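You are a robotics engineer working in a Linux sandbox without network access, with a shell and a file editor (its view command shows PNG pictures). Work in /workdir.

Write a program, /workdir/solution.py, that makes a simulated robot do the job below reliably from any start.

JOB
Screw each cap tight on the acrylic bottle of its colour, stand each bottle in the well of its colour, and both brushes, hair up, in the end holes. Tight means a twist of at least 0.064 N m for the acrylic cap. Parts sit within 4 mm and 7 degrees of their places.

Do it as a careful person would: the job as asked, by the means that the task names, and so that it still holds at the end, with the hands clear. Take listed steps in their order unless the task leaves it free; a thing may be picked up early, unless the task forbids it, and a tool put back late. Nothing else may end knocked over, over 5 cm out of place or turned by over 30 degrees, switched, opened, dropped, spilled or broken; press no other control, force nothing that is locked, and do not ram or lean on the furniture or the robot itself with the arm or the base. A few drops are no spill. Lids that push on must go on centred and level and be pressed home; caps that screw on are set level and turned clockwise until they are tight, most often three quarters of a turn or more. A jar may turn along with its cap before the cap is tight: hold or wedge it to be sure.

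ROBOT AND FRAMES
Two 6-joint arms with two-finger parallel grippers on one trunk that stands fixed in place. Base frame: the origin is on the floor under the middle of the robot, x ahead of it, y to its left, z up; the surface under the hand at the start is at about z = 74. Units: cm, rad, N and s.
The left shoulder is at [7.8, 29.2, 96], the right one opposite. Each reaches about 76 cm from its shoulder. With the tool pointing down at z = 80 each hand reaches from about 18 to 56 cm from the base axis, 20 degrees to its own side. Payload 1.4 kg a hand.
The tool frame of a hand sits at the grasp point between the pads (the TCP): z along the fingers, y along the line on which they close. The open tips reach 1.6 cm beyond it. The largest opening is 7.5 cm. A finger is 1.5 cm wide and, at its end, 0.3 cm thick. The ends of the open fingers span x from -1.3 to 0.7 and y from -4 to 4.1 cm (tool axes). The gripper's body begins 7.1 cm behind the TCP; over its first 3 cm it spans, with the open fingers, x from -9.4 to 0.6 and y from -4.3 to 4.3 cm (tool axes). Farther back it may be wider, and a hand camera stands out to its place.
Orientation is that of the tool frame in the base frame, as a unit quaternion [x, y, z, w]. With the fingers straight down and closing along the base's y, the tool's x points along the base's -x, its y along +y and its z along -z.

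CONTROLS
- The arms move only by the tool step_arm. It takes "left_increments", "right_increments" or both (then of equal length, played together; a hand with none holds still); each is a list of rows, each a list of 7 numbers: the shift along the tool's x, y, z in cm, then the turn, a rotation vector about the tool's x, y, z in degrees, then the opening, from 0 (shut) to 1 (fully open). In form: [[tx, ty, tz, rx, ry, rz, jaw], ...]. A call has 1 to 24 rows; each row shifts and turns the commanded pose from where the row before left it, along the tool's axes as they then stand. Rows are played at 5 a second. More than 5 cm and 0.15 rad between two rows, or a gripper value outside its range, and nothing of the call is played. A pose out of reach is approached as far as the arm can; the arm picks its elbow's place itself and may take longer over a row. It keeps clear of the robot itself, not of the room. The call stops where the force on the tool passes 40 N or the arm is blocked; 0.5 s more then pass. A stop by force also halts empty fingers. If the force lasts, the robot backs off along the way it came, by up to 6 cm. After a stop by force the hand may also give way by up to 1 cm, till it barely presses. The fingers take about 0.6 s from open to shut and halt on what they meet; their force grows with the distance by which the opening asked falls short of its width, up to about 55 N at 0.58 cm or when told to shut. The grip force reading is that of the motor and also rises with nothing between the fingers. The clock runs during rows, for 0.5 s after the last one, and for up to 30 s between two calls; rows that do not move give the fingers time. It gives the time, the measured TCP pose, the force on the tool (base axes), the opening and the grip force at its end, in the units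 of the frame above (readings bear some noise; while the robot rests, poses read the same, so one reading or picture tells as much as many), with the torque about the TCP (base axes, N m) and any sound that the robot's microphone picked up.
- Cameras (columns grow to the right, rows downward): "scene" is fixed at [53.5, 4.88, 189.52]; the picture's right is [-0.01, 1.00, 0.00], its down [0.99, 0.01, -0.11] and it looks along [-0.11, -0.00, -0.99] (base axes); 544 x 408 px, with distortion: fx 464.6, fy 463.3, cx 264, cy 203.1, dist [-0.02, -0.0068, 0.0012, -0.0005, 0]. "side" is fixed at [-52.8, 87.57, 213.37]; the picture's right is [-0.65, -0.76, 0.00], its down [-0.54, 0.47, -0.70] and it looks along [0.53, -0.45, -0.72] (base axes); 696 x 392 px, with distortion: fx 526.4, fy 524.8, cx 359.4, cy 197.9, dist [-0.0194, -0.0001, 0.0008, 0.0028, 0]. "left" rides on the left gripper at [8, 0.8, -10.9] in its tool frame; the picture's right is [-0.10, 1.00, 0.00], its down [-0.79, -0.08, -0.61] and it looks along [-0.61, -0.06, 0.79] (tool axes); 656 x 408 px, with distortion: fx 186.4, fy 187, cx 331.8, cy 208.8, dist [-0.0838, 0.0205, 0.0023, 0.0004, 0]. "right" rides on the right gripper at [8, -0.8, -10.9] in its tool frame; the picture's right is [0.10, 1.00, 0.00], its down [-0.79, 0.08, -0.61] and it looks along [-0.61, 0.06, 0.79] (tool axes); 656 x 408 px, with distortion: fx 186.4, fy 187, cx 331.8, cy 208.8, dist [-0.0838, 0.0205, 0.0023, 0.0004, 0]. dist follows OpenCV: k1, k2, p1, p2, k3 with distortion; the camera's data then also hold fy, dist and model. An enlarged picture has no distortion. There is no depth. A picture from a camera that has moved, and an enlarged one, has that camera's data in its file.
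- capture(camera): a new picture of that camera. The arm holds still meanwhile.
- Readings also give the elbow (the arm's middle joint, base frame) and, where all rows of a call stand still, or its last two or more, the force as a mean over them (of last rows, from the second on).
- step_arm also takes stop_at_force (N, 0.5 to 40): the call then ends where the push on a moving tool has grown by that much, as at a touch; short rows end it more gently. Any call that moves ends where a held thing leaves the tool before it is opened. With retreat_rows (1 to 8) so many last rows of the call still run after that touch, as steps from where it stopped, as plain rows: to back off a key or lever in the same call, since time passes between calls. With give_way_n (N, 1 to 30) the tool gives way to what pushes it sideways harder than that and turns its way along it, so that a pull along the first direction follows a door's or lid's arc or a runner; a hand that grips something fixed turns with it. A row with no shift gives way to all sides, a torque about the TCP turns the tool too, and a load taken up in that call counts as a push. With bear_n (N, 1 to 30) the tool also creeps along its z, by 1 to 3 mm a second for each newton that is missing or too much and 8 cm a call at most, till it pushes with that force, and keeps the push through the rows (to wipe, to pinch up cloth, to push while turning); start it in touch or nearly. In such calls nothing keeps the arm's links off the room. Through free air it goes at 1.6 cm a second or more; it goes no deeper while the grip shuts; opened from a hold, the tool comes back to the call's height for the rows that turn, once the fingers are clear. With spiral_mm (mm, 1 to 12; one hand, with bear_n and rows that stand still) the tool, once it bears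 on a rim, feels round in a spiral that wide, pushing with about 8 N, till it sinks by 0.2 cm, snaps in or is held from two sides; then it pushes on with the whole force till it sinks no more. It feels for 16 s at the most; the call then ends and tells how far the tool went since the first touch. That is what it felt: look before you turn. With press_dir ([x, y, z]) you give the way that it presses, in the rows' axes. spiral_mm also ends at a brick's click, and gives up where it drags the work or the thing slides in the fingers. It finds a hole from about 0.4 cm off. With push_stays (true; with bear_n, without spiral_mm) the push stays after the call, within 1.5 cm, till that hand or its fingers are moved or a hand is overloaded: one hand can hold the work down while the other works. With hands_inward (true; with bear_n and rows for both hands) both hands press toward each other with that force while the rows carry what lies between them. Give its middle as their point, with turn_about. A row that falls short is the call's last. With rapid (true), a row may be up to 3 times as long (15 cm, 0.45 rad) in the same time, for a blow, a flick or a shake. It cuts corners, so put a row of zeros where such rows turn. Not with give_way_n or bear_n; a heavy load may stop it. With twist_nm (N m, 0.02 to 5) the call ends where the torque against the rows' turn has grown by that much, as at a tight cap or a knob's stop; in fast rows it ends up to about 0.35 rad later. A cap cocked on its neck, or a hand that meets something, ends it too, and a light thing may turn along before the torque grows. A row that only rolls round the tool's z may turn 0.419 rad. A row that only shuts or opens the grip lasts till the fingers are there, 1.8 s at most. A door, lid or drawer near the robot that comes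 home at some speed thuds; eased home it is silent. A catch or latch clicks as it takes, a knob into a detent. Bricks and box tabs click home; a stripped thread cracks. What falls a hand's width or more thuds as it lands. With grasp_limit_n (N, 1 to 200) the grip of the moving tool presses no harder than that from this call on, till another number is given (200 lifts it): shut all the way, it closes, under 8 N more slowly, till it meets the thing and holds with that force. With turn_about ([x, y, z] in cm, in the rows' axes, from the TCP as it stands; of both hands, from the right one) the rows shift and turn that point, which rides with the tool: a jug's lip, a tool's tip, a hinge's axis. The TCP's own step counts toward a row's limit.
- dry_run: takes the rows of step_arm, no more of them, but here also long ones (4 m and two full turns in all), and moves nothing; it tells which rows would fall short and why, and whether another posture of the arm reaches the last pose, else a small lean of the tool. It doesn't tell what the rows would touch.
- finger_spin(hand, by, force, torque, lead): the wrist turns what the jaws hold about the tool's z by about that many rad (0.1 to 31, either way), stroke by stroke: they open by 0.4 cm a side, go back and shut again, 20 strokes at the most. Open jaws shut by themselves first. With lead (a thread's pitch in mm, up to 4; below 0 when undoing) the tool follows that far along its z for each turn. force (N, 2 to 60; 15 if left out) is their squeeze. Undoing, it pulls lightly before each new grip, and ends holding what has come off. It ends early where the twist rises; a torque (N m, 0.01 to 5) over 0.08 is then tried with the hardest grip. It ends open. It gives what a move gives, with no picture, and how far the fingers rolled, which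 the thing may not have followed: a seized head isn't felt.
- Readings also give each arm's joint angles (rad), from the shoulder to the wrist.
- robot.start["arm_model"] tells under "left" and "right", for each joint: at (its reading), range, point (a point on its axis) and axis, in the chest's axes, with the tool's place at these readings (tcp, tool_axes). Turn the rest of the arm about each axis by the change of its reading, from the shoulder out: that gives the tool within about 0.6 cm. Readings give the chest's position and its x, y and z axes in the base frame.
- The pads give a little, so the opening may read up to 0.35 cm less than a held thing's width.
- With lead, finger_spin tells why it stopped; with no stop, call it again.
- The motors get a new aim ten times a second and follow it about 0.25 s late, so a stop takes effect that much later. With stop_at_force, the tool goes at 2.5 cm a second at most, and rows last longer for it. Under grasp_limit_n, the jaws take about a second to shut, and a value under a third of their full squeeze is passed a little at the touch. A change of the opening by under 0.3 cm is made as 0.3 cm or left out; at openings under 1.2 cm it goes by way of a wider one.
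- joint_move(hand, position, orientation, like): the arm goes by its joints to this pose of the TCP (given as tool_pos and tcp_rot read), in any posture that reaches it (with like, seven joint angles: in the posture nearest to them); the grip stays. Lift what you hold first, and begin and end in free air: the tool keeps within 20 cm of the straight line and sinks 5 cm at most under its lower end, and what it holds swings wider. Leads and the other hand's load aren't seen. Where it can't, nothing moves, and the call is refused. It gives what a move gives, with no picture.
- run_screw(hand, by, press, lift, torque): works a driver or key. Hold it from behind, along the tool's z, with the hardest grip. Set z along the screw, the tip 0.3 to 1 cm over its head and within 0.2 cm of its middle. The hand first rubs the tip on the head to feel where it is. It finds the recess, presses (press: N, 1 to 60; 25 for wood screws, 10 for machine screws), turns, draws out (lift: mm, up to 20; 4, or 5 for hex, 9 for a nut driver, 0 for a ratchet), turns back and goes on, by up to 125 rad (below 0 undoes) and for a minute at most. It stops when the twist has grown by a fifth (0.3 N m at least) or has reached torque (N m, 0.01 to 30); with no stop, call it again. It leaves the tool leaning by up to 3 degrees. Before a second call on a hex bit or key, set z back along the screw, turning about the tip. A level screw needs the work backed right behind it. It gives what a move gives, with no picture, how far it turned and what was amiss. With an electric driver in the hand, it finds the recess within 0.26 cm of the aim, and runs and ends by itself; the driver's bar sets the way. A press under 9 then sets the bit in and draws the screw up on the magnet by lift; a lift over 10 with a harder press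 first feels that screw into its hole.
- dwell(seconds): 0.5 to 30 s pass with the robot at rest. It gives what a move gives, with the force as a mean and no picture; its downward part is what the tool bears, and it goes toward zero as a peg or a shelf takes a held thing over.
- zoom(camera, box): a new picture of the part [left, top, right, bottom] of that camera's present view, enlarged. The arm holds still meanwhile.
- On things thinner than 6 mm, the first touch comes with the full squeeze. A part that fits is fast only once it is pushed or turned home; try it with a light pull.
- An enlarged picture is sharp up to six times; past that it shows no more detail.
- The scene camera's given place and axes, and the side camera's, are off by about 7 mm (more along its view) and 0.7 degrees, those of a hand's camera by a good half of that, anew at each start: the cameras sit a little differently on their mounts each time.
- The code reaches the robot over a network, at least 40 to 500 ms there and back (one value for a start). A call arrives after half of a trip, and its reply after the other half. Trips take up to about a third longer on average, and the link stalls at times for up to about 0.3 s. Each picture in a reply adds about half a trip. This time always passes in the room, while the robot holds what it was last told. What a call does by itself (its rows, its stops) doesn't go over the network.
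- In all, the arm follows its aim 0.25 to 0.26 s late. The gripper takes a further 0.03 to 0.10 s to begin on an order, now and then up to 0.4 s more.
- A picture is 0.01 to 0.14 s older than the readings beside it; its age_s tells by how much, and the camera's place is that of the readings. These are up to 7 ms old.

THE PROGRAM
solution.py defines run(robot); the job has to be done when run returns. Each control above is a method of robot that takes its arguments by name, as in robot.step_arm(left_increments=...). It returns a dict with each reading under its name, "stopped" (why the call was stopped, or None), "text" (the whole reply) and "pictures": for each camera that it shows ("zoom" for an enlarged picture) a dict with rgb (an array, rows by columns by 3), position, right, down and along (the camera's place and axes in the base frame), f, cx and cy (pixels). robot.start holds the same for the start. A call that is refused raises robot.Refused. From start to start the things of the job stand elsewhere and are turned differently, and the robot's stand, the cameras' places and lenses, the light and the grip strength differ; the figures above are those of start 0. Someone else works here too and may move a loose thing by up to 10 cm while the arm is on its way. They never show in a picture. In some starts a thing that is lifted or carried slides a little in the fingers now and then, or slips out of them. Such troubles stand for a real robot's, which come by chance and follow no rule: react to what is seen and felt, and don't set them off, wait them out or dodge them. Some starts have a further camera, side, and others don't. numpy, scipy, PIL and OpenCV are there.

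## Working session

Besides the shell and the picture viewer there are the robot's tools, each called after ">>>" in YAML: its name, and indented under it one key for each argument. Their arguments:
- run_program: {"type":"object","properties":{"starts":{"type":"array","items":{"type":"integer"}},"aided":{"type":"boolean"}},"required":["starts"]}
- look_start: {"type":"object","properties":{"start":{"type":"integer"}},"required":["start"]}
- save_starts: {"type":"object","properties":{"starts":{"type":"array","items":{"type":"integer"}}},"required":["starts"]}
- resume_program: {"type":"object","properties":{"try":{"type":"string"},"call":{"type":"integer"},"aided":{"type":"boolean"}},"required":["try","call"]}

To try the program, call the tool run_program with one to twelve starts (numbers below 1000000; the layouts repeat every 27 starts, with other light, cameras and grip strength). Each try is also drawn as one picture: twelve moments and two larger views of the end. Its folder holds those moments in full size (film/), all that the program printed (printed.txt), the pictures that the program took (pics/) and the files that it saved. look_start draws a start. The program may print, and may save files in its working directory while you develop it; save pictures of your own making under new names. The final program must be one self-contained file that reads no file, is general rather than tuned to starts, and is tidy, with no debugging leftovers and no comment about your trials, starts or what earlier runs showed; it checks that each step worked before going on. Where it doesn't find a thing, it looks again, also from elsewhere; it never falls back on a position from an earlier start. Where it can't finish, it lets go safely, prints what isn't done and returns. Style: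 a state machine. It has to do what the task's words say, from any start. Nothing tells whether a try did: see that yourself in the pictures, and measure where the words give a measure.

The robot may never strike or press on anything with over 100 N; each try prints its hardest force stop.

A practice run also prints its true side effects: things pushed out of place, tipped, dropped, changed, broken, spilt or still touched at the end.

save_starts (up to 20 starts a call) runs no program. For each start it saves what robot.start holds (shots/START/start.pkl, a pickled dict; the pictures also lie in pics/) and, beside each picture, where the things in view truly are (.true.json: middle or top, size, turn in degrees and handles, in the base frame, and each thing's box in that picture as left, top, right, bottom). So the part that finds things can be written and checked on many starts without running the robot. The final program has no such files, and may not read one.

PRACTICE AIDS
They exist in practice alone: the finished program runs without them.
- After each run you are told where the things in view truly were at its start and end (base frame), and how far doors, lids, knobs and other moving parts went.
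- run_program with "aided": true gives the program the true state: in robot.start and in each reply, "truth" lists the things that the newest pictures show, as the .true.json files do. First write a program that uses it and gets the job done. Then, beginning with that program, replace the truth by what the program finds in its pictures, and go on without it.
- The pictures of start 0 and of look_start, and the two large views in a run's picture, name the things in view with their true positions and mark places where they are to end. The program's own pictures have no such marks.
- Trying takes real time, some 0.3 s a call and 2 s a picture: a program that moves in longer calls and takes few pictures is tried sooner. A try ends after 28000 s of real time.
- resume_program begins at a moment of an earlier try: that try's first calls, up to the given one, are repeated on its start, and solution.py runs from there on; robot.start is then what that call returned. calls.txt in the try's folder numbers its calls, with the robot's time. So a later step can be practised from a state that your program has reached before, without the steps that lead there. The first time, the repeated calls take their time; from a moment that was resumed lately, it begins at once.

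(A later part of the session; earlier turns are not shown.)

>>> run_program:
  starts: [200,201,202,203,204,205,206,207,208,209,210,211]

```text
start 200: the program ran to its end; ended at 1735 s after 1035 calls; force stops 0; side effects: none; picture: runs/032_start200/film.png
truly, at the start (base frame, cm): acrylic bottle middle [52.8, -31.8, 79.0], turned -76.0 degrees; acrylic bottle middle [41.0, 24.7, 79.0], turned 90.0 degrees; acrylic bottle middle [43.3, -38.6, 79.0], turned 179.0 degrees; acrylic bottle middle [55.9, 36.5, 79.0], turned 43.0 degrees; acrylic bottle middle [64.7, -8.4, 79.0], turned 48.0 degrees; shader brush middle [41.0, -1.7, 76.3], turned -1.0 degrees; shader brush middle [45.8, -1.7, 76.3], turned -1.0 degrees; acrylic cap middle [50.4, -4.1, 75.6], turned -145.0 degrees; acrylic cap middle [50.9, -38.8, 75.6], turned 0.0 degrees; acrylic cap middle [37.2, 36.1, 75.6], turned 61.0 degrees; acrylic cap middle [43.5, -16.5, 75.6], turned -17.0 degrees; acrylic cap middle [65.5, -31.6, 75.6], turned -14.0 degrees; painting board middle [53.0, -2.0, 75.1], turned -90.0 degrees; paint stand middle [57.6, -2.0, 77.9], turned -90.0 degrees
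truly, at the end (base frame, cm): acrylic bottle middle [57.8, 8.8, 79.6], turned -41.0 degrees; acrylic bottle middle [57.8, 3.3, 79.6], turned 40.0 degrees; acrylic bottle middle [57.8, -2.1, 79.6], turned -168.0 degrees; acrylic bottle middle [57.8, -7.4, 79.6], turned 75.0 degrees; acrylic bottle middle [57.9, -12.8, 79.6], turned 58.0 degrees; shader brush middle [58.0, 13.4, 84.9], turned -14.0 degrees; shader brush middle [58.0, -17.3, 84.9], turned 30.0 degrees; acrylic cap middle [57.8, 8.8, 84.0], turned -140.0 degrees; acrylic cap middle [57.8, 3.3, 84.0], turned -51.0 degrees; acrylic cap middle [57.8, -2.1, 84.0], turned -78.0 degrees; acrylic cap middle [57.8, -7.4, 84.0], turned -2.0 degrees; acrylic cap middle [57.9, -12.8, 84.0], turned -35.0 degrees
All caps are tight, and all bottles and brushes stand in their places.

start 201: the program ran to its end; ended at 4378 s after 2606 calls; force stops 0; side effects: none; picture: runs/032_start201/film.png
truly, at the start (base frame, cm): acrylic bottle middle [67.4, -13.9, 79.0], turned 112.0 degrees; acrylic bottle middle [52.7, 24.2, 79.0], turned -155.0 degrees; acrylic bottle middle [43.4, -11.4, 79.0], turned -133.0 degrees; acrylic bottle middle [49.0, 42.3, 79.0], turned 23.0 degrees; acrylic bottle middle [67.8, 6.3, 79.0], turned -1.0 degrees; shader brush middle [41.0, 3.3, 76.3], turned -1.0 degrees; shader brush middle [45.8, 3.3, 76.3], turned -1.0 degrees; acrylic cap middle [37.7, 24.1, 75.6], turned 147.0 degrees; acrylic cap middle [56.0, -32.0, 75.6], turned -155.0 degrees; acrylic cap middle [44.7, 20.8, 75.6], turned -168.0 degrees; acrylic cap middle [43.8, -36.5, 75.6], turned 11.0 degrees; acrylic cap middle [50.6, -32.9, 75.6], turned 18.0 degrees; painting board middle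 [53.0, 3.0, 75.1], turned -90.0 degrees; paint stand middle [57.6, 3.0, 77.9], turned -90.0 degrees
truly, at the end (base frame, cm): acrylic bottle middle [40.1, -11.0, 79.0], turned 128.0 degrees; acrylic bottle middle [48.2, 21.2, 79.0], turned 179.0 degrees; acrylic bottle middle [57.8, 3.0, 79.6], turned -134.0 degrees; acrylic bottle middle [57.8, -2.4, 79.6], turned -46.0 degrees; acrylic bottle middle [57.9, -7.9, 79.6], turned -32.0 degrees; shader brush middle [40.9, 3.3, 76.3], turned -1.0 degrees; shader brush middle [45.7, 3.3, 76.3], turned -1.0 degrees; acrylic cap middle [40.1, -11.0, 83.4], turned -138.0 degrees; acrylic cap middle [48.2, 21.2, 83.4], turned -142.0 degrees; acrylic cap middle [57.8, 3.0, 84.0], turned -140.0 degrees; acrylic cap middle [57.8, -2.4, 84.0], turned 47.0 degrees; acrylic cap middle [57.9, -7.9, 84.0], turned 97.0 degrees
PICK: the cap of well 1 is not to be seen where it should be
PLACE: the left arm was stopped: stopped in row 7 (left hand): the held thing left the tool; the commanded pose is now the measured one
PLACE: the left arm was stopped: stopped in row 7 (left hand): the held thing left the tool; the commanded pose is now the measured one
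PLACE: the left arm was stopped: stopped in row 6 (left hand): the held thing left the tool; the commanded pose is now the measured one
RECOVER: the left arm can't reach that far
PLACE: the left arm was stopped: stopped in row 5 (left hand): the held thing left the tool; the commanded pose is now the measured one
RECOVER: the left arm can't reach that far
PLACE: the left arm was stopped: stopped in row 5 (left hand): the held thing left the tool; the commanded pose is now the measured one
PLACE: the left arm was stopped: stopped in row 4 (left hand): the held thing left the tool; the commanded pose is now the measured one
Not done: the bottle of well 4 is not in its place.
Not done: the bottle of well 5 is not in its place.
Not done: a brush is not in its place.
Not done: a brush is not in its place.

start 202: the program ran to its end; ended at 1948 s after 1237 calls; force stops 0; side effects: none; picture: runs/032_start202/film.png
truly, at the start (base frame, cm): acrylic bottle middle [50.1, -35.7, 79.0], turned 160.0 degrees; acrylic bottle middle [32.6, 14.7, 79.0], turned 75.0 degrees; acrylic bottle middle [36.6, -28.4, 79.0], turned -54.0 degrees; acrylic bottle middle [43.8, 37.4, 79.0], turned -106.0 degrees; acrylic bottle middle [38.1, 23.2, 79.0], turned 17.0 degrees; shader brush middle [36.0, -1.7, 76.3], turned -1.0 degrees; shader brush middle [40.8, -1.7, 76.3], turned -1.0 degrees; acrylic cap middle [37.0, 35.7, 75.6], turned 8.0 degrees; acrylic cap middle [63.2, -20.3, 75.6], turned 51.0 degrees; acrylic cap middle [38.5, 18.1, 75.6], turned -7.0 degrees; acrylic cap middle [39.6, -19.2, 75.6], turned 50.0 degrees; acrylic cap middle [31.0, -10.6, 75.5], turned -49.0 degrees; painting board middle [48.0, -2.0, 75.1], turned -90.0 degrees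; paint stand middle [52.6, -2.0, 77.9], turned -90.0 degrees
truly, at the end (base frame, cm): acrylic bottle middle [52.9, 8.8, 79.6], turned 149.0 degrees; acrylic bottle middle [52.9, 3.3, 79.6], turned 50.0 degrees; acrylic bottle middle [53.0, -1.9, 79.6], turned -122.0 degrees; acrylic bottle middle [53.0, -7.4, 79.6], turned -85.0 degrees; acrylic bottle middle [52.9, -12.9, 79.6], turned 38.0 degrees; shader brush middle [52.8, -17.2, 84.9], turned -14.0 degrees; shader brush middle [53.0, 13.3, 84.9], turned -15.0 degrees; acrylic cap middle [52.9, 8.8, 84.0], turned -109.0 degrees; acrylic cap middle [52.9, 3.3, 84.0], turned -18.0 degrees; acrylic cap middle [53.0, -1.9, 84.0], turned -106.0 degrees; acrylic cap middle [53.0, -7.4, 84.0], turned -167.0 degrees; acrylic cap middle [52.9, -12.9, 84.0], turned 86.0 degrees
PICK: the cap of well 2 is not to be seen where it should be
All caps are tight, and all bottles and brushes stand in their places.

start 203: the program ran to its end; ended at 2520 s after 1338 calls; force stops 0; side effects: none; picture: runs/032_start203/film.png
truly, at the start (base frame, cm): acrylic bottle middle [41.0, -52.8, 75.8], turned 176.0 degrees; acrylic bottle middle [58.9, 21.7, 79.0], turned -1.0 degrees; acrylic bottle middle [39.5, -25.4, 79.0], turned -58.0 degrees; acrylic bottle middle [63.8, 14.5, 79.0], turned 69.0 degrees; acrylic bottle middle [62.0, -12.3, 79.0], turned 69.0 degrees; shader brush middle [36.0, -6.7, 76.3], turned -1.0 degrees; shader brush middle [40.8, -6.7, 76.3], turned -1.0 degrees; acrylic cap middle [49.5, 13.5, 75.6], turned 162.0 degrees; acrylic cap middle [31.7, -30.7, 75.6], turned -70.0 degrees; acrylic cap middle [33.2, 27.7, 75.6], turned 51.0 degrees; acrylic cap middle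 [45.4, -19.2, 75.6], turned -16.0 degrees; acrylic cap middle [55.2, -35.7, 75.6], turned -42.0 degrees; painting board middle [48.0, -7.0, 75.1], turned -90.0 degrees; paint stand middle [52.6, -7.0, 77.9], turned -90.0 degrees
truly, at the end (base frame, cm): acrylic bottle middle [42.9, -38.9, 79.0], turned 0.0 degrees; acrylic bottle middle [52.9, -1.5, 79.6], turned -58.0 degrees; acrylic bottle middle [52.8, -7.0, 79.6], turned -39.0 degrees; acrylic bottle middle [52.9, -12.5, 79.6], turned 57.0 degrees; acrylic bottle middle [53.0, -17.7, 79.6], turned -47.0 degrees; shader brush middle [52.9, -22.3, 84.9], turned -26.0 degrees; shader brush middle [53.1, 8.4, 84.9], turned 59.0 degrees; acrylic cap middle [49.5, 13.5, 75.6], turned 162.0 degrees; acrylic cap middle [52.9, -1.5, 84.0], turned 127.0 degrees; acrylic cap middle [52.8, -7.0, 84.0], turned -153.0 degrees; acrylic cap middle [52.9, -12.5, 84.0], turned 48.0 degrees; acrylic cap middle [53.0, -17.7, 84.0], turned 7.0 degrees
PLACE: the bottle of well 5 is not to be seen where it should be
Not done: the cap on the bottle of well 5 is not tight.
Not done: the bottle of well 5 is not in its place.

start 204: the program ran to its end; ended at 1940 s after 1146 calls; force stops 0; side effects: none; picture: runs/032_start204/film.png
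truly, at the start (base frame, cm): acrylic bottle middle [42.6, -27.6, 79.0], turned 23.0 degrees; acrylic bottle middle [41.7, 31.4, 79.0], turned -60.0 degrees; acrylic bottle middle [47.6, -38.9, 79.0], turned 23.0 degrees; acrylic bottle middle [55.1, 10.1, 79.0], turned -30.0 degrees; acrylic bottle middle [48.6, 26.9, 79.0], turned -77.0 degrees; shader brush middle [31.0, -6.7, 76.3], turned -1.0 degrees; shader brush middle [35.8, -6.7, 76.3], turned -1.0 degrees; acrylic cap middle [32.4, 32.9, 75.6], turned -133.0 degrees; acrylic cap middle [25.8, -22.8, 75.5], turned -150.0 degrees; acrylic cap middle [54.9, 15.5, 75.6], turned -8.0 degrees; acrylic cap middle [27.4, -37.9, 75.6], turned -164.0 degrees; acrylic cap middle [31.5, -46.0, 75.6], turned -127.0 degrees; paint stand middle [47.6, -7.0, 77.9], turned -90.0 degrees; painting board middle [43.0, -7.0, 75.1], turned -90.0 degrees; paint stand leaflet middle [74.8, -16.1, 87.3], turned -86.0 degrees
truly, at the end (base frame, cm): acrylic bottle middle [48.0, 3.7, 79.6], turned 2.0 degrees; acrylic bottle middle [47.9, -1.7, 79.6], turned -61.0 degrees; acrylic bottle middle [47.8, -7.0, 79.6], turned 53.0 degrees; acrylic bottle middle [47.8, -12.4, 79.6], turned -91.0 degrees; acrylic bottle middle [47.8, -17.8, 79.6], turned -164.0 degrees; shader brush middle [47.8, -22.4, 84.9], turned -13.0 degrees; shader brush middle [47.8, 8.3, 84.9], turned -57.0 degrees; acrylic cap middle [48.0, 3.7, 84.0], turned -140.0 degrees; acrylic cap middle [47.9, -1.7, 84.0], turned -140.0 degrees; acrylic cap middle [47.8, -7.0, 84.0], turned -128.0 degrees; acrylic cap middle [47.8, -12.4, 84.0], turned 137.0 degrees; acrylic cap middle [47.8, -17.8, 84.0], turned 145.0 degrees
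PLACE: the bottle of well 1 is no longer where it was
All caps are tight, and all bottles and brushes stand in their places.

start 205: the program ran to its end; ended at 2105 s after 1166 calls; force stops 0; side effects: none; picture: runs/032_start205/film.png
truly, at the start (base frame, cm): acrylic bottle middle [51.1, -53.3, 75.8], turned 1.0 degrees; acrylic bottle middle [62.5, 3.1, 79.0], turned 1.0 degrees; acrylic bottle middle [59.0, -34.2, 79.0], turned -130.0 degrees; acrylic bottle middle [40.9, 17.6, 79.0], turned 171.0 degrees; acrylic bottle middle [62.9, -10.5, 79.0], turned -45.0 degrees; shader brush middle [36.0, -6.7, 76.3], turned -1.0 degrees; shader brush middle [40.8, -6.7, 76.3], turned -1.0 degrees; acrylic cap middle [54.5, 28.9, 75.6], turned -126.0 degrees; acrylic cap middle [37.7, -34.2, 75.6], turned 180.0 degrees; acrylic cap middle [30.7, 13.4, 75.4], turned 144.0 degrees; acrylic cap middle [30.8, -26.1, 75.4], turned -104.0 degrees; acrylic cap middle [45.0, -26.2, 75.6], turned -74.0 degrees; painting board middle [48.0, -7.0, 75.1], turned -90.0 degrees; paint stand middle [52.6, -7.0, 77.9], turned -90.0 degrees
truly, at the end (base frame, cm): acrylic bottle middle [52.8, 3.9, 79.6], turned -154.0 degrees; acrylic bottle middle [52.8, -1.7, 79.6], turned 6.0 degrees; acrylic bottle middle [52.9, -7.1, 79.6], turned -12.0 degrees; acrylic bottle middle [52.9, -12.5, 79.6], turned -148.0 degrees; acrylic bottle middle [52.9, -17.8, 79.6], turned -92.0 degrees; shader brush middle [52.9, 8.4, 84.9], turned -46.0 degrees; shader brush middle [52.9, -22.3, 84.9], turned 90.0 degrees; acrylic cap middle [52.8, 3.9, 84.0], turned 108.0 degrees; acrylic cap middle [52.8, -1.7, 84.0], turned -145.0 degrees; acrylic cap middle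 [52.9, -7.1, 84.0], turned -70.0 degrees; acrylic cap middle [52.9, -12.5, 84.0], turned -20.0 degrees; acrylic cap middle [52.9, -17.8, 84.0], turned -137.0 degrees
All caps are tight, and all bottles and brushes stand in their places.

start 206: the program ran to its end; ended at 1995 s after 1115 calls; force stops 0; side effects: none; picture: runs/032_start206/film.png
truly, at the start (base frame, cm): acrylic bottle middle [48.5, -22.5, 79.0], turned 158.0 degrees; acrylic bottle middle [47.5, 34.7, 79.0], turned -9.0 degrees; acrylic bottle middle [39.0, -20.4, 79.0], turned -48.0 degrees; acrylic bottle middle [56.0, 5.8, 79.0], turned -44.0 degrees; acrylic bottle middle [43.6, 22.9, 79.0], turned -121.0 degrees; shader brush middle [31.0, -1.7, 76.3], turned -1.0 degrees; shader brush middle [35.8, -1.7, 76.3], turned -1.0 degrees; acrylic cap middle [42.3, 39.1, 75.4], turned -114.0 degrees; acrylic cap middle [39.7, -36.2, 75.6], turned -63.0 degrees; acrylic cap middle [28.4, 28.5, 75.6], turned 25.0 degrees; acrylic cap middle [29.1, -41.9, 75.6], turned 129.0 degrees; acrylic cap middle [54.4, -15.8, 75.6], turned 34.0 degrees; painting board middle [43.0, -2.0, 75.1], turned -90.0 degrees; paint stand middle [47.6, -2.0, 77.9], turned -90.0 degrees
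truly, at the end (base frame, cm): acrylic bottle middle [47.8, 8.7, 79.6], turned -147.0 degrees; acrylic bottle middle [47.8, 3.3, 79.6], turned 39.0 degrees; acrylic bottle middle [48.0, -2.1, 79.6], turned 47.0 degrees; acrylic bottle middle [47.8, -7.5, 79.6], turned -75.0 degrees; acrylic bottle middle [48.0, -12.7, 79.6], turned 134.0 degrees; shader brush middle [47.8, 13.4, 84.9], turned -14.0 degrees; shader brush middle [47.9, -17.3, 84.9], turned -24.0 degrees; acrylic cap middle [47.8, 8.7, 84.0], turned 136.0 degrees; acrylic cap middle [47.8, 3.3, 84.0], turned 151.0 degrees; acrylic cap middle [48.0, -2.1, 84.0], turned 145.0 degrees; acrylic cap middle [47.8, -7.5, 84.0], turned -52.0 degrees; acrylic cap middle [48.0, -12.7, 84.0], turned 34.0 degrees
PICK: the cap of well 3 is not to be seen where it should be
All caps are tight, and all bottles and brushes stand in their places.

start 207: the program ran to its end; ended at 2158 s after 1182 calls; force stops 0; side effects: none; picture: runs/032_start207/film.png
truly, at the start (base frame, cm): acrylic bottle middle [37.3, -53.3, 75.7], turned -177.0 degrees; acrylic bottle middle [33.0, 26.1, 79.0], turned 17.0 degrees; acrylic bottle middle [53.2, -33.1, 79.0], turned -99.0 degrees; acrylic bottle middle [34.5, 15.5, 79.0], turned 53.0 degrees; acrylic bottle middle [63.9, -6.1, 79.0], turned -123.0 degrees; shader brush middle [36.0, -6.7, 76.3], turned -1.0 degrees; shader brush middle [40.8, -6.7, 76.3], turned -1.0 degrees; acrylic cap middle [45.4, 6.0, 75.6], turned 80.0 degrees; acrylic cap middle [42.3, -20.2, 75.6], turned -91.0 degrees; acrylic cap middle [46.4, 22.8, 75.6], turned 23.0 degrees; acrylic cap middle [59.2, -35.4, 75.6], turned 34.0 degrees; acrylic cap middle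 [31.7, -39.2, 75.6], turned -132.0 degrees; painting board middle [48.0, -7.0, 75.1], turned -90.0 degrees; paint stand middle [52.6, -7.0, 77.9], turned -90.0 degrees
truly, at the end (base frame, cm): acrylic bottle middle [52.9, 3.8, 79.6], turned -94.0 degrees; acrylic bottle middle [52.9, -1.6, 79.6], turned -54.0 degrees; acrylic bottle middle [52.9, -7.1, 79.6], turned -54.0 degrees; acrylic bottle middle [53.0, -12.5, 79.6], turned 24.0 degrees; acrylic bottle middle [52.9, -17.8, 79.6], turned -132.0 degrees; shader brush middle [52.9, 8.2, 84.9], turned 60.0 degrees; shader brush middle [52.8, -22.2, 84.9], turned 30.0 degrees; acrylic cap middle [52.9, 3.8, 84.0], turned 101.0 degrees; acrylic cap middle [52.9, -1.6, 84.0], turned -132.0 degrees; acrylic cap middle [52.9, -7.1, 84.0], turned 25.0 degrees; acrylic cap middle [53.0, -12.5, 84.0], turned 81.0 degrees; acrylic cap middle [52.9, -17.8, 84.0], turned -97.0 degrees
PICK: the cap of well 3 is not to be seen where it should be
All caps are tight, and all bottles and brushes stand in their places.

start 208: the program ran to its end; ended at 2252 s after 1123 calls; force stops 0; side effects: none; picture: runs/032_start208/film.png
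truly, at the start (base frame, cm): acrylic bottle middle [59.3, -19.8, 79.0], turned -1.0 degrees; acrylic bottle middle [45.5, 40.3, 79.0], turned -153.0 degrees; acrylic bottle middle [63.0, -13.9, 79.0], turned -112.0 degrees; acrylic bottle middle [61.0, 32.5, 79.0], turned -155.0 degrees; acrylic bottle middle [35.5, 25.5, 79.0], turned -161.0 degrees; shader brush middle [36.0, 3.3, 76.3], turned -1.0 degrees; shader brush middle [40.8, 3.3, 76.3], turned -1.0 degrees; acrylic cap middle [39.9, 32.1, 75.6], turned -92.0 degrees; acrylic cap middle [34.7, -19.3, 75.6], turned -164.0 degrees; acrylic cap middle [33.6, 42.9, 75.6], turned 127.0 degrees; acrylic cap middle [39.1, -35.2, 75.6], turned 76.0 degrees; acrylic cap middle [46.2, -16.0, 75.6], turned -83.0 degrees; painting board middle [48.0, 3.0, 75.1], turned -90.0 degrees; paint stand middle [52.6, 3.0, 77.9], turned -90.0 degrees
truly, at the end (base frame, cm): acrylic bottle middle [52.9, 13.7, 79.6], turned 122.0 degrees; acrylic bottle middle [52.8, 8.4, 79.6], turned -166.0 degrees; acrylic bottle middle [52.9, 3.0, 79.6], turned -128.0 degrees; acrylic bottle middle [52.9, -2.4, 79.6], turned 98.0 degrees; acrylic bottle middle [53.0, -7.9, 79.6], turned -128.0 degrees; shader brush middle [52.9, -12.3, 84.9], turned 0.0 degrees; shader brush middle [52.9, 18.3, 84.9], turned -15.0 degrees; acrylic cap middle [52.9, 13.7, 84.0], turned -107.0 degrees; acrylic cap middle [52.8, 8.4, 84.0], turned -115.0 degrees; acrylic cap middle [52.9, 3.0, 84.0], turned 35.0 degrees; acrylic cap middle [52.9, -2.4, 84.0], turned 90.0 degrees; acrylic cap middle [53.0, -7.9, 84.0], turned 9.0 degrees
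All caps are tight, and all bottles and brushes stand in their places.

start 209: the program ran to its end; ended at 2405 s after 1325 calls; force stops 0; side effects: none; picture: runs/032_start209/film.png
truly, at the start (base frame, cm): acrylic bottle middle [62.8, -6.1, 79.0], turned 78.0 degrees; acrylic bottle middle [34.1, 29.8, 79.0], turned -53.0 degrees; acrylic bottle middle [40.9, -16.7, 79.0], turned 39.0 degrees; acrylic bottle middle [40.0, 17.3, 79.0], turned 31.0 degrees; acrylic bottle middle [43.3, 37.3, 79.0], turned 103.0 degrees; shader brush middle [36.0, -1.7, 76.3], turned -1.0 degrees; shader brush middle [40.8, -1.7, 76.3], turned -1.0 degrees; acrylic cap middle [53.3, 37.0, 75.6], turned 27.0 degrees; acrylic cap middle [44.2, -22.9, 75.6], turned 101.0 degrees; acrylic cap middle [37.8, 37.2, 75.6], turned 28.0 degrees; acrylic cap middle [62.5, -14.2, 75.6], turned 164.0 degrees; acrylic cap middle [34.6, -37.7, 75.6], turned 6.0 degrees; painting board middle [48.0, -2.0, 75.1], turned -90.0 degrees; paint stand middle [52.6, -2.0, 77.9], turned -90.0 degrees
truly, at the end (base frame, cm): acrylic bottle middle [53.0, 8.8, 79.6], turned 37.0 degrees; acrylic bottle middle [52.8, 3.4, 79.6], turned -140.0 degrees; acrylic bottle middle [52.9, -2.1, 79.6], turned 29.0 degrees; acrylic bottle middle [52.9, -7.4, 79.6], turned 34.0 degrees; acrylic bottle middle [52.8, -12.8, 79.6], turned -165.0 degrees; shader brush middle [52.9, -17.4, 84.9], turned 0.0 degrees; shader brush middle [52.7, 13.5, 84.9], turned -14.0 degrees; acrylic cap middle [53.0, 8.8, 84.0], turned 34.0 degrees; acrylic cap middle [52.8, 3.4, 84.0], turned 76.0 degrees; acrylic cap middle [52.9, -2.1, 84.0], turned -58.0 degrees; acrylic cap middle [52.9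, -7.4, 84.0], turned -42.0 degrees; acrylic cap middle [52.8, -12.8, 84.0], turned -82.0 degrees
PLACE: the right arm was stopped: stopped in row 4 (right hand): the held thing left the tool; the commanded pose is now the measured one
PICK: there is no room for the fingers at a brush
All caps are tight, and all bottles and brushes stand in their places.

start 210: the program ran to its end; ended at 2015 s after 1128 calls; force stops 0; side effects: none; picture: runs/032_start210/film.png
truly, at the start (base frame, cm): acrylic bottle middle [26.1, -40.9, 79.0], turned -25.0 degrees; acrylic bottle middle [50.1, 0.2, 79.0], turned 5.0 degrees; acrylic bottle middle [35.4, -24.5, 79.0], turned -174.0 degrees; acrylic bottle middle [50.0, 30.0, 79.0], turned 16.0 degrees; acrylic bottle middle [32.5, 45.4, 75.8], turned 177.0 degrees; shader brush middle [26.0, -1.7, 76.3], turned -1.0 degrees; shader brush middle [30.8, -1.7, 76.3], turned -1.0 degrees; acrylic cap middle [53.2, 11.2, 75.6], turned -68.0 degrees; acrylic cap middle [34.9, -41.0, 75.6], turned -2.0 degrees; acrylic cap middle [51.1, 17.3, 75.6], turned 156.0 degrees; acrylic cap middle [21.8, -11.8, 75.6], turned 26.0 degrees; acrylic cap middle [20.2, -35.7, 75.3], turned -169.0 degrees; paint stand middle [42.6, -2.0, 77.9], turned -90.0 degrees; painting board middle [38.0, -2.0, 75.1], turned -90.0 degrees
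truly, at the end (base frame, cm): acrylic bottle middle [42.8, 8.7, 79.6], turned 80.0 degrees; acrylic bottle middle [42.9, 3.3, 79.6], turned 130.0 degrees; acrylic bottle middle [42.8, -1.9, 79.6], turned 180.0 degrees; acrylic bottle middle [42.8, -7.4, 79.6], turned -76.0 degrees; acrylic bottle middle [43.0, -12.7, 79.6], turned 110.0 degrees; shader brush middle [42.7, -17.2, 84.9], turned -16.0 degrees; shader brush middle [43.0, 13.5, 84.9], turned -45.0 degrees; acrylic cap middle [42.8, 8.7, 84.0], turned -54.0 degrees; acrylic cap middle [42.9, 3.3, 84.0], turned 158.0 degrees; acrylic cap middle [42.8, -1.9, 84.0], turned 56.0 degrees; acrylic cap middle [42.8, -7.4, 84.0], turned 38.0 degrees; acrylic cap middle [43.0, -12.7, 84.0], turned -133.0 degrees
PICK: the cap of well 3 is not to be seen where it should be
PLACE: the right arm was stopped: stopped in row 4 (right hand): the held thing left the tool; the commanded pose is now the measured one
All caps are tight, and all bottles and brushes stand in their places.

start 211: the program ran to its end; ended at 2231 s after 1200 calls; force stops 0; side effects: none; picture: runs/032_start211/film.png
truly, at the start (base frame, cm): acrylic bottle middle [51.5, -26.2, 79.0], turned 13.0 degrees; acrylic bottle middle [36.5, 35.0, 79.0], turned 104.0 degrees; acrylic bottle middle [34.5, -17.3, 79.0], turned 127.0 degrees; acrylic bottle middle [27.2, 44.4, 75.7], turned -174.0 degrees; acrylic bottle middle [54.9, 12.3, 79.0], turned 7.0 degrees; shader brush middle [31.0, -1.7, 76.3], turned -1.0 degrees; shader brush middle [35.8, -1.7, 76.3], turned -1.0 degrees; acrylic cap middle [30.3, 19.2, 75.6], turned -46.0 degrees; acrylic cap middle [31.3, -41.4, 75.6], turned -173.0 degrees; acrylic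 cap middle [51.1, 28.5, 75.6], turned -173.0 degrees; acrylic cap middle [46.5, -40.6, 75.6], turned 78.0 degrees; acrylic cap middle [46.2, -35.2, 75.6], turned -90.0 degrees; paint stand middle [47.6, -2.0, 77.9], turned -90.0 degrees; painting board middle [43.0, -2.0, 75.1], turned -90.0 degrees
truly, at the end (base frame, cm): acrylic bottle middle [47.8, 8.7, 79.6], turned 157.0 degrees; acrylic bottle middle [47.8, 3.4, 79.6], turned 151.0 degrees; acrylic bottle middle [47.9, -2.1, 79.6], turned 113.0 degrees; acrylic bottle middle [48.0, -7.5, 79.6], turned 29.0 degrees; acrylic bottle middle [47.9, -12.8, 79.6], turned -47.0 degrees; shader brush middle [47.9, -17.2, 84.9], turned -1.0 degrees; shader brush middle [47.9, 13.3, 84.9], turned 1.0 degrees; acrylic cap middle [47.8, 8.7, 84.0], turned 7.0 degrees; acrylic cap middle [47.8, 3.4, 84.0], turned 163.0 degrees; acrylic cap middle [47.9, -2.1, 84.0], turned -19.0 degrees; acrylic cap middle [48.0, -7.5, 84.0], turned 117.0 degrees; acrylic cap middle [47.9, -12.8, 84.0], turned 68.0 degrees
START: row 1 steps farther than a row can; nothing moved
PLACE: the left arm was stopped: stopped in row 11 (left hand): the held thing left the tool; the commanded pose is now the measured one
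PICK: the cap of well 2 is not to be seen where it should be
All caps are tight, and all bottles and brushes stand in their places.
```

```bash
cd /workdir; head -5 runs/032_start201/calls.txt; grep -n -i "left the tool\|stopped" runs/032_start201/calls.txt | grep -v torque | cut -c1-250 | head -20; ls runs/032_start201/pics | wc -l; head -8 runs/032_start211/calls.txt | cut -c1-250
```

```text
1 0.9 s joint_move
2 1.9 s joint_move
3 5.6 s step_arm
4 9.6 s step_arm
5 9.9 s zoom
1734
1 1.3 s joint_move
2 2.2 s joint_move
3 6.0 s step_arm
4 10.1 s step_arm
5 10.3 s zoom
6 11.5 s zoom
7 12.9 s joint_move
8 17.8 s step_arm
```

View /workdir/runs/032_start201/film.png

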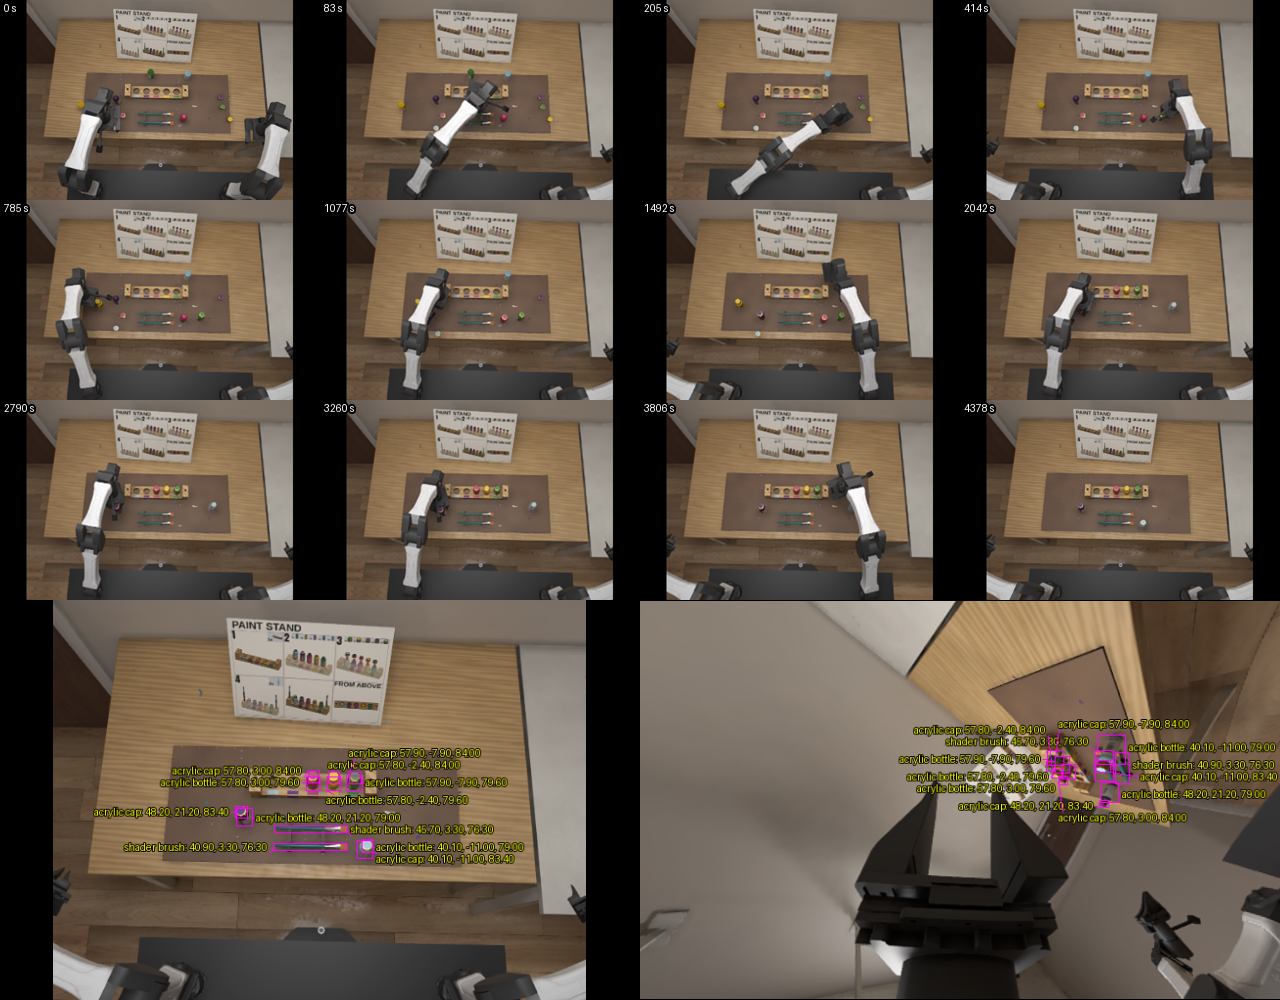

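View /workdir/runs/032_start203/film.png

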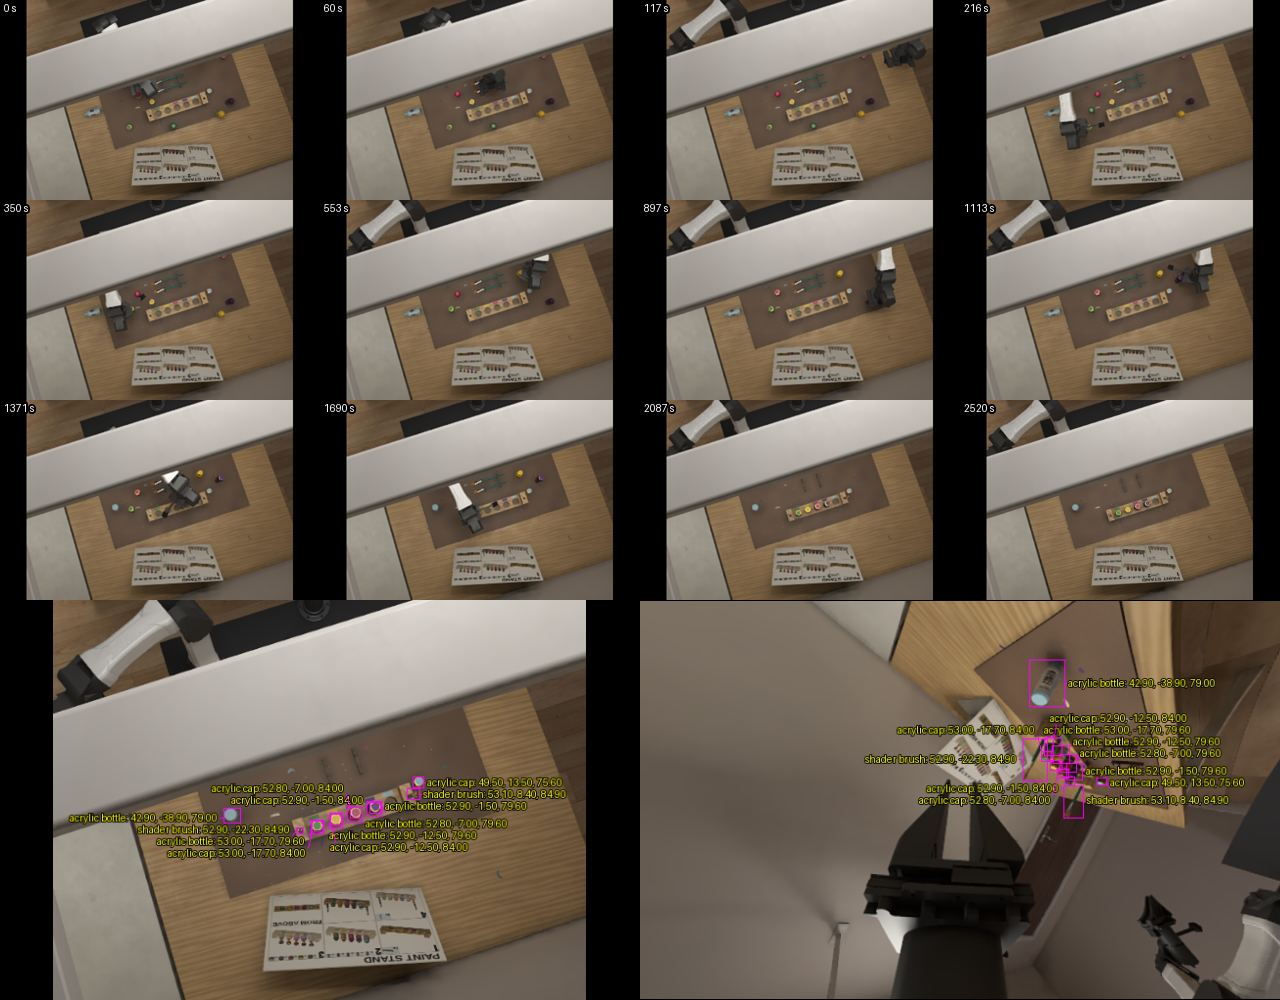

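```bash
cd /workdir; cat dev/pics.py; awk '{print}' runs/032_start201/calls.txt | sed -n '1150,1330p' | awk '{printf "%s:%s:%s ", $1,int($2),substr($4,1,4)}'; echo; ls runs/032_start201/pics | head -5; ls runs/032_start201
```

```text
import sys,glob,re,cv2,numpy as np
# pics.py run first last [cols] : tile the pictures whose file numbers lie in a range
run,a,b=sys.argv[1],int(sys.argv[2]),int(sys.argv[3]); cols=int(sys.argv[4]) if len(sys.argv)>4 else 4
fs=sorted([f for f in glob.glob('/workdir/runs/%s/pics/*.png'%run) if a<=int(f.split('/')[-1].split('_')[0])<=b],key=lambda f:int(f.split('/')[-1].split('_')[0]))
W=1500//cols; H=int(W*408/656); out=np.zeros((H*((len(fs)-1)//cols+1),W*cols,3),np.uint8)
for i,f in enumerate(fs):
    im=cv2.resize(cv2.imread(f),(W,H),interpolation=cv2.INTER_AREA); cv2.putText(im,f.split('/')[-1][:-4],(3,14),0,0.5,(0,255,255),1)
    out[i//cols*H:i//cols*H+H,i%cols*W:i%cols*W+W]=im
cv2.imwrite('/workdir/view/a.png',out); print(len(fs))
1150:2129:step 1151:2132:step 1152:2132:zoom 1153:2132:zoom 1154:2136:step 1155:2136:zoom 1156:2136:zoom 1157:2140:step 1158:2141:step 1159:2143:step 1160:2145:step 1161:2145:zoom 1162:2148:step 1163:2149:zoom 1164:2150:step 1165:2152:step 1166:2152:zoom 1167:2155:step 1168:2156:step 1169:2158:step 1170:2160:step 1171:2161:zoom 1172:2161:zoom 1173:2164:step 1174:2164:zoom 1175:2165:zoom 1176:2168:step 1177:2170:step 1178:2171:step 1179:2173:step 1180:2174:zoom 1181:2177:step 1182:2177:zoom 1183:2179:step 1184:2181:step 1185:2181:zoom 1186:2183:step 1187:2185:step 1188:2187:step 1189:2189:step 1190:2189:zoom 1191:2190:zoom 1192:2193:step 1193:2193:zoom 1194:2193:zoom 1195:2197:step 1196:2198:step 1197:2200:step 1198:2201:step 1199:2203:step 1200:2203:zoom 1201:2207:step 1202:2207:zoom 1203:2209:step 1204:2210:step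 1205:2211:zoom 1206:2213:step 1207:2215:step 1208:2217:step 1209:2219:step 1210:2219:zoom 1211:2220:zoom 1212:2223:step 1213:2223:zoom 1214:2223:zoom 1215:2227:step 1216:2228:step 1217:2230:step 1218:2231:step 1219:2233:step 1220:2233:zoom 1221:2237:step 1222:2237:zoom 1223:2239:step 1224:2241:step 1225:2241:zoom 1226:2243:step 1227:2245:step 1228:2246:step 1229:2248:step 1230:2250:step 1231:2252:step 1232:2252:zoom 1233:2253:zoom 1234:2256:step 1235:2256:zoom 1236:2257:zoom 1237:2260:step 1238:2262:step 1239:2263:step 1240:2265:step 1241:2267:step 1242:2267:zoom 1243:2270:step 1244:2271:zoom 1245:2272:step 1246:2274:step 1247:2275:zoom 1248:2277:step 1249:2279:step 1250:2281:step 1251:2283:step 1252:2284:zoom 1253:2284:zoom 1254:2287:step 1255:2287:zoom 1256:2288:zoom 1257:2291:step 1258:2293:step 1259:2294:step 1260:2296:step 1261:2296:zoom 1262:2300:step 1263:2300:zoom 1264:2302:step 1265:2304:step 1266:2304:zoom 1267:2306:step 1268:2308:step 1269:2309:step 1270:2311:step 1271:2314:step 1272:2314:zoom 1273:2315:zoom 1274:2318:step 1275:2318:zoom 1276:2318:zoom 1277:2322:step 1278:2323:step 1279:2325:step 1280:2326:step 1281:2328:step 1282:2330:step 1283:2330:zoom 1284:2333:step 1285:2334:zoom 1286:2335:step 1287:2337:step 1288:2337:zoom 1289:2340:step 1290:2341:step 1291:2343:step 1292:2345:step 1293:2346:zoom 1294:2346:zoom 1295:2349:step 1296:2349:zoom 1297:2350:zoom 1298:2353:step 1299:2355:step 1300:2356:step 1301:2358:step 1302:2360:step 1303:2360:zoom 1304:2363:step 1305:2364:zoom 1306:2365:step 1307:2367:step 1308:2367:zoom 1309:2370:step 1310:2371:step 1311:2373:step 1312:2376:step 1313:2376:zoom 1314:2376:zoom 1315:2379:step 1316:2379:zoom 1317:2379:zoom 1318:2382:step 1319:2383:zoom 1320:2383:zoom 1321:2387:step 1322:2388:step 1323:2389:step 1324:2391:step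 1325:2393:step 1326:2393:zoom 1327:2397:step 1328:2397:zoom 1329:2399:step 1330:2400:step 
000_left.json
000_left.png
000_right.json
000_right.png
000_scene.json
calls.txt
film
film.png
pics
printed.txt
solution.py
```

```bash
cd /workdir; cat > dev/zt.py <<'P'
import sys,glob,os
# zt.py run t0 t1 : picture numbers within a span of robot time
run=sys.argv[1]; calls=[l.split() for l in open('/workdir/runs/%s/calls.txt'%run) if 'zoom' in l]
files=sorted(int(os.path.basename(f).split('_')[0]) for f in glob.glob('/workdir/runs/%s/pics/*_zoom.png'%run))
print([(f,int(c[0]),int(float(c[1]))) for c,f in zip(calls,files) if float(sys.argv[2])<=float(c[1])<=float(sys.argv[3])])
P
python3 dev/zt.py 032_start203 1240 1380
```

```text
[(800, 745, 1265), (802, 747, 1269), (804, 749, 1274), (806, 751, 1280), (808, 753, 1283), (810, 755, 1285), (812, 757, 1296), (814, 759, 1299), (817, 761, 1301), (819, 763, 1314), (821, 765, 1317), (824, 768, 1325), (827, 771, 1349), (828, 772, 1349), (829, 773, 1349), (830, 774, 1350), (831, 775, 1350), (832, 776, 1350), (833, 777, 1350), (834, 778, 1350), (835, 779, 1350), (836, 780, 1350), (837, 781, 1350), (840, 784, 1355), (842, 786, 1358), (844, 788, 1361), (846, 790, 1364), (848, 792, 1368), (851, 794, 1370)]
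```

```bash
cd /workdir; python3 dev/pics.py 032_start203 800 826 4
```

```text
12
```

View /workdir/view/a.png

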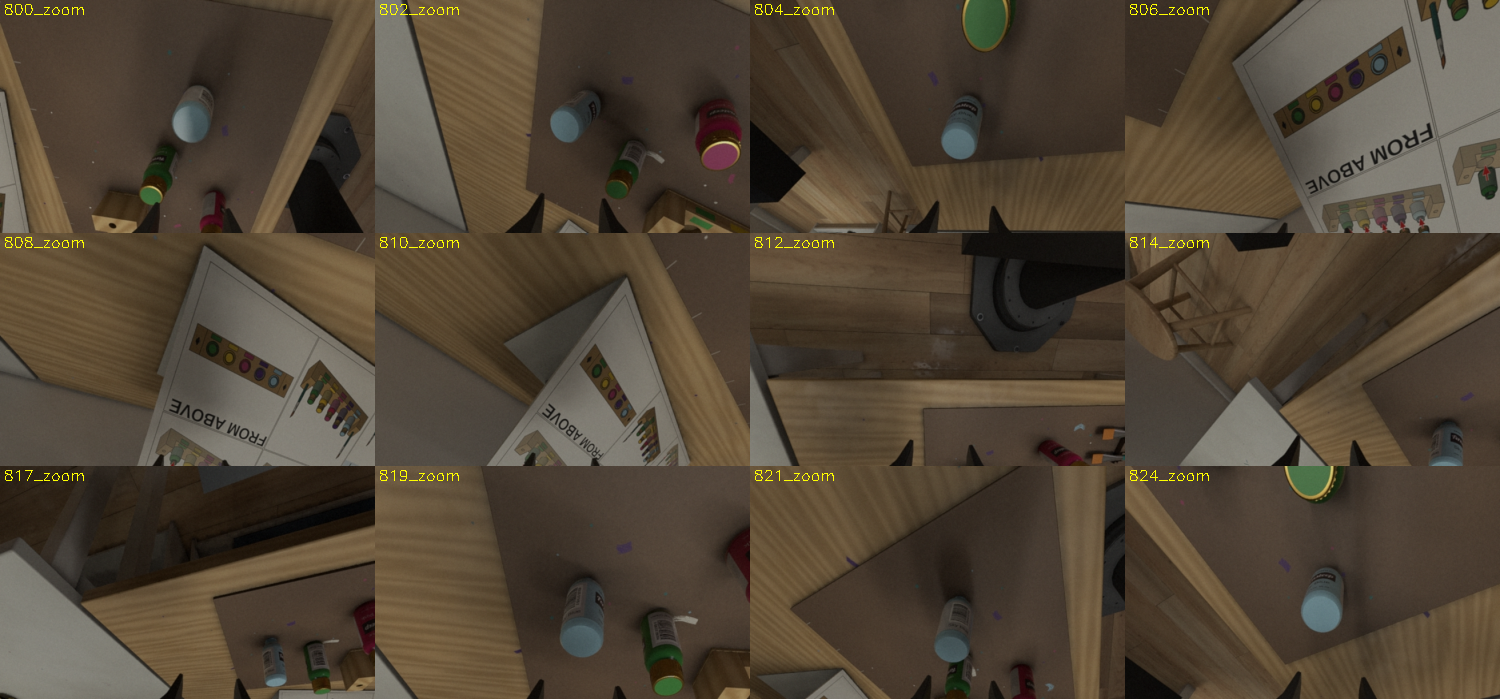

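```bash
cd /workdir; python3 dev/zt.py 032_start203 1100 1215; python3 dev/zt.py 032_start203 100 260
```

```text
[(700, 648, 1108), (711, 658, 1129), (720, 667, 1139), (730, 677, 1151), (731, 678, 1151), (735, 682, 1164), (738, 685, 1168), (739, 686, 1168), (741, 688, 1170), (742, 689, 1170), (748, 694, 1182), (749, 695, 1182), (751, 697, 1184), (752, 698, 1184), (758, 704, 1193), (759, 705, 1194), (762, 708, 1198), (763, 709, 1198), (764, 710, 1199), (765, 711, 1199), (766, 712, 1199), (767, 713, 1199), (768, 714, 1199), (769, 715, 1199), (770, 716, 1200), (771, 717, 1200), (772, 718, 1200), (775, 721, 1204), (777, 723, 1207), (779, 725, 1210), (781, 727, 1213)]
[(55, 42, 102), (58, 44, 105), (61, 46, 109), (63, 48, 113), (67, 51, 119), (68, 52, 120), (69, 53, 120), (70, 54, 120), (71, 55, 120), (72, 56, 121), (73, 57, 121), (74, 58, 121), (75, 59, 121), (76, 60, 121), (77, 61, 121), (81, 64, 126), (83, 66, 129), (86, 68, 132), (88, 70, 135), (90, 72, 139), (93, 74, 141), (98, 78, 151), (100, 80, 154), (102, 82, 157), (104, 84, 159), (109, 88, 185), (112, 91, 188), (118, 96, 198), (119, 97, 199), (122, 99, 201), (123, 100, 201), (129, 106, 211), (132, 108, 216), (135, 111, 219), (142, 117, 232), (143, 118, 232), (145, 120, 234), (146, 121, 234), (166, 139, 257), (167, 140, 257)]
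```

```bash
cd /workdir; python3 dev/pics.py 032_start203 735 759 4; cp view/a.png view/b.png;  python3 dev/pics.py 032_start203 69 105 5
```

```text
11
19
```

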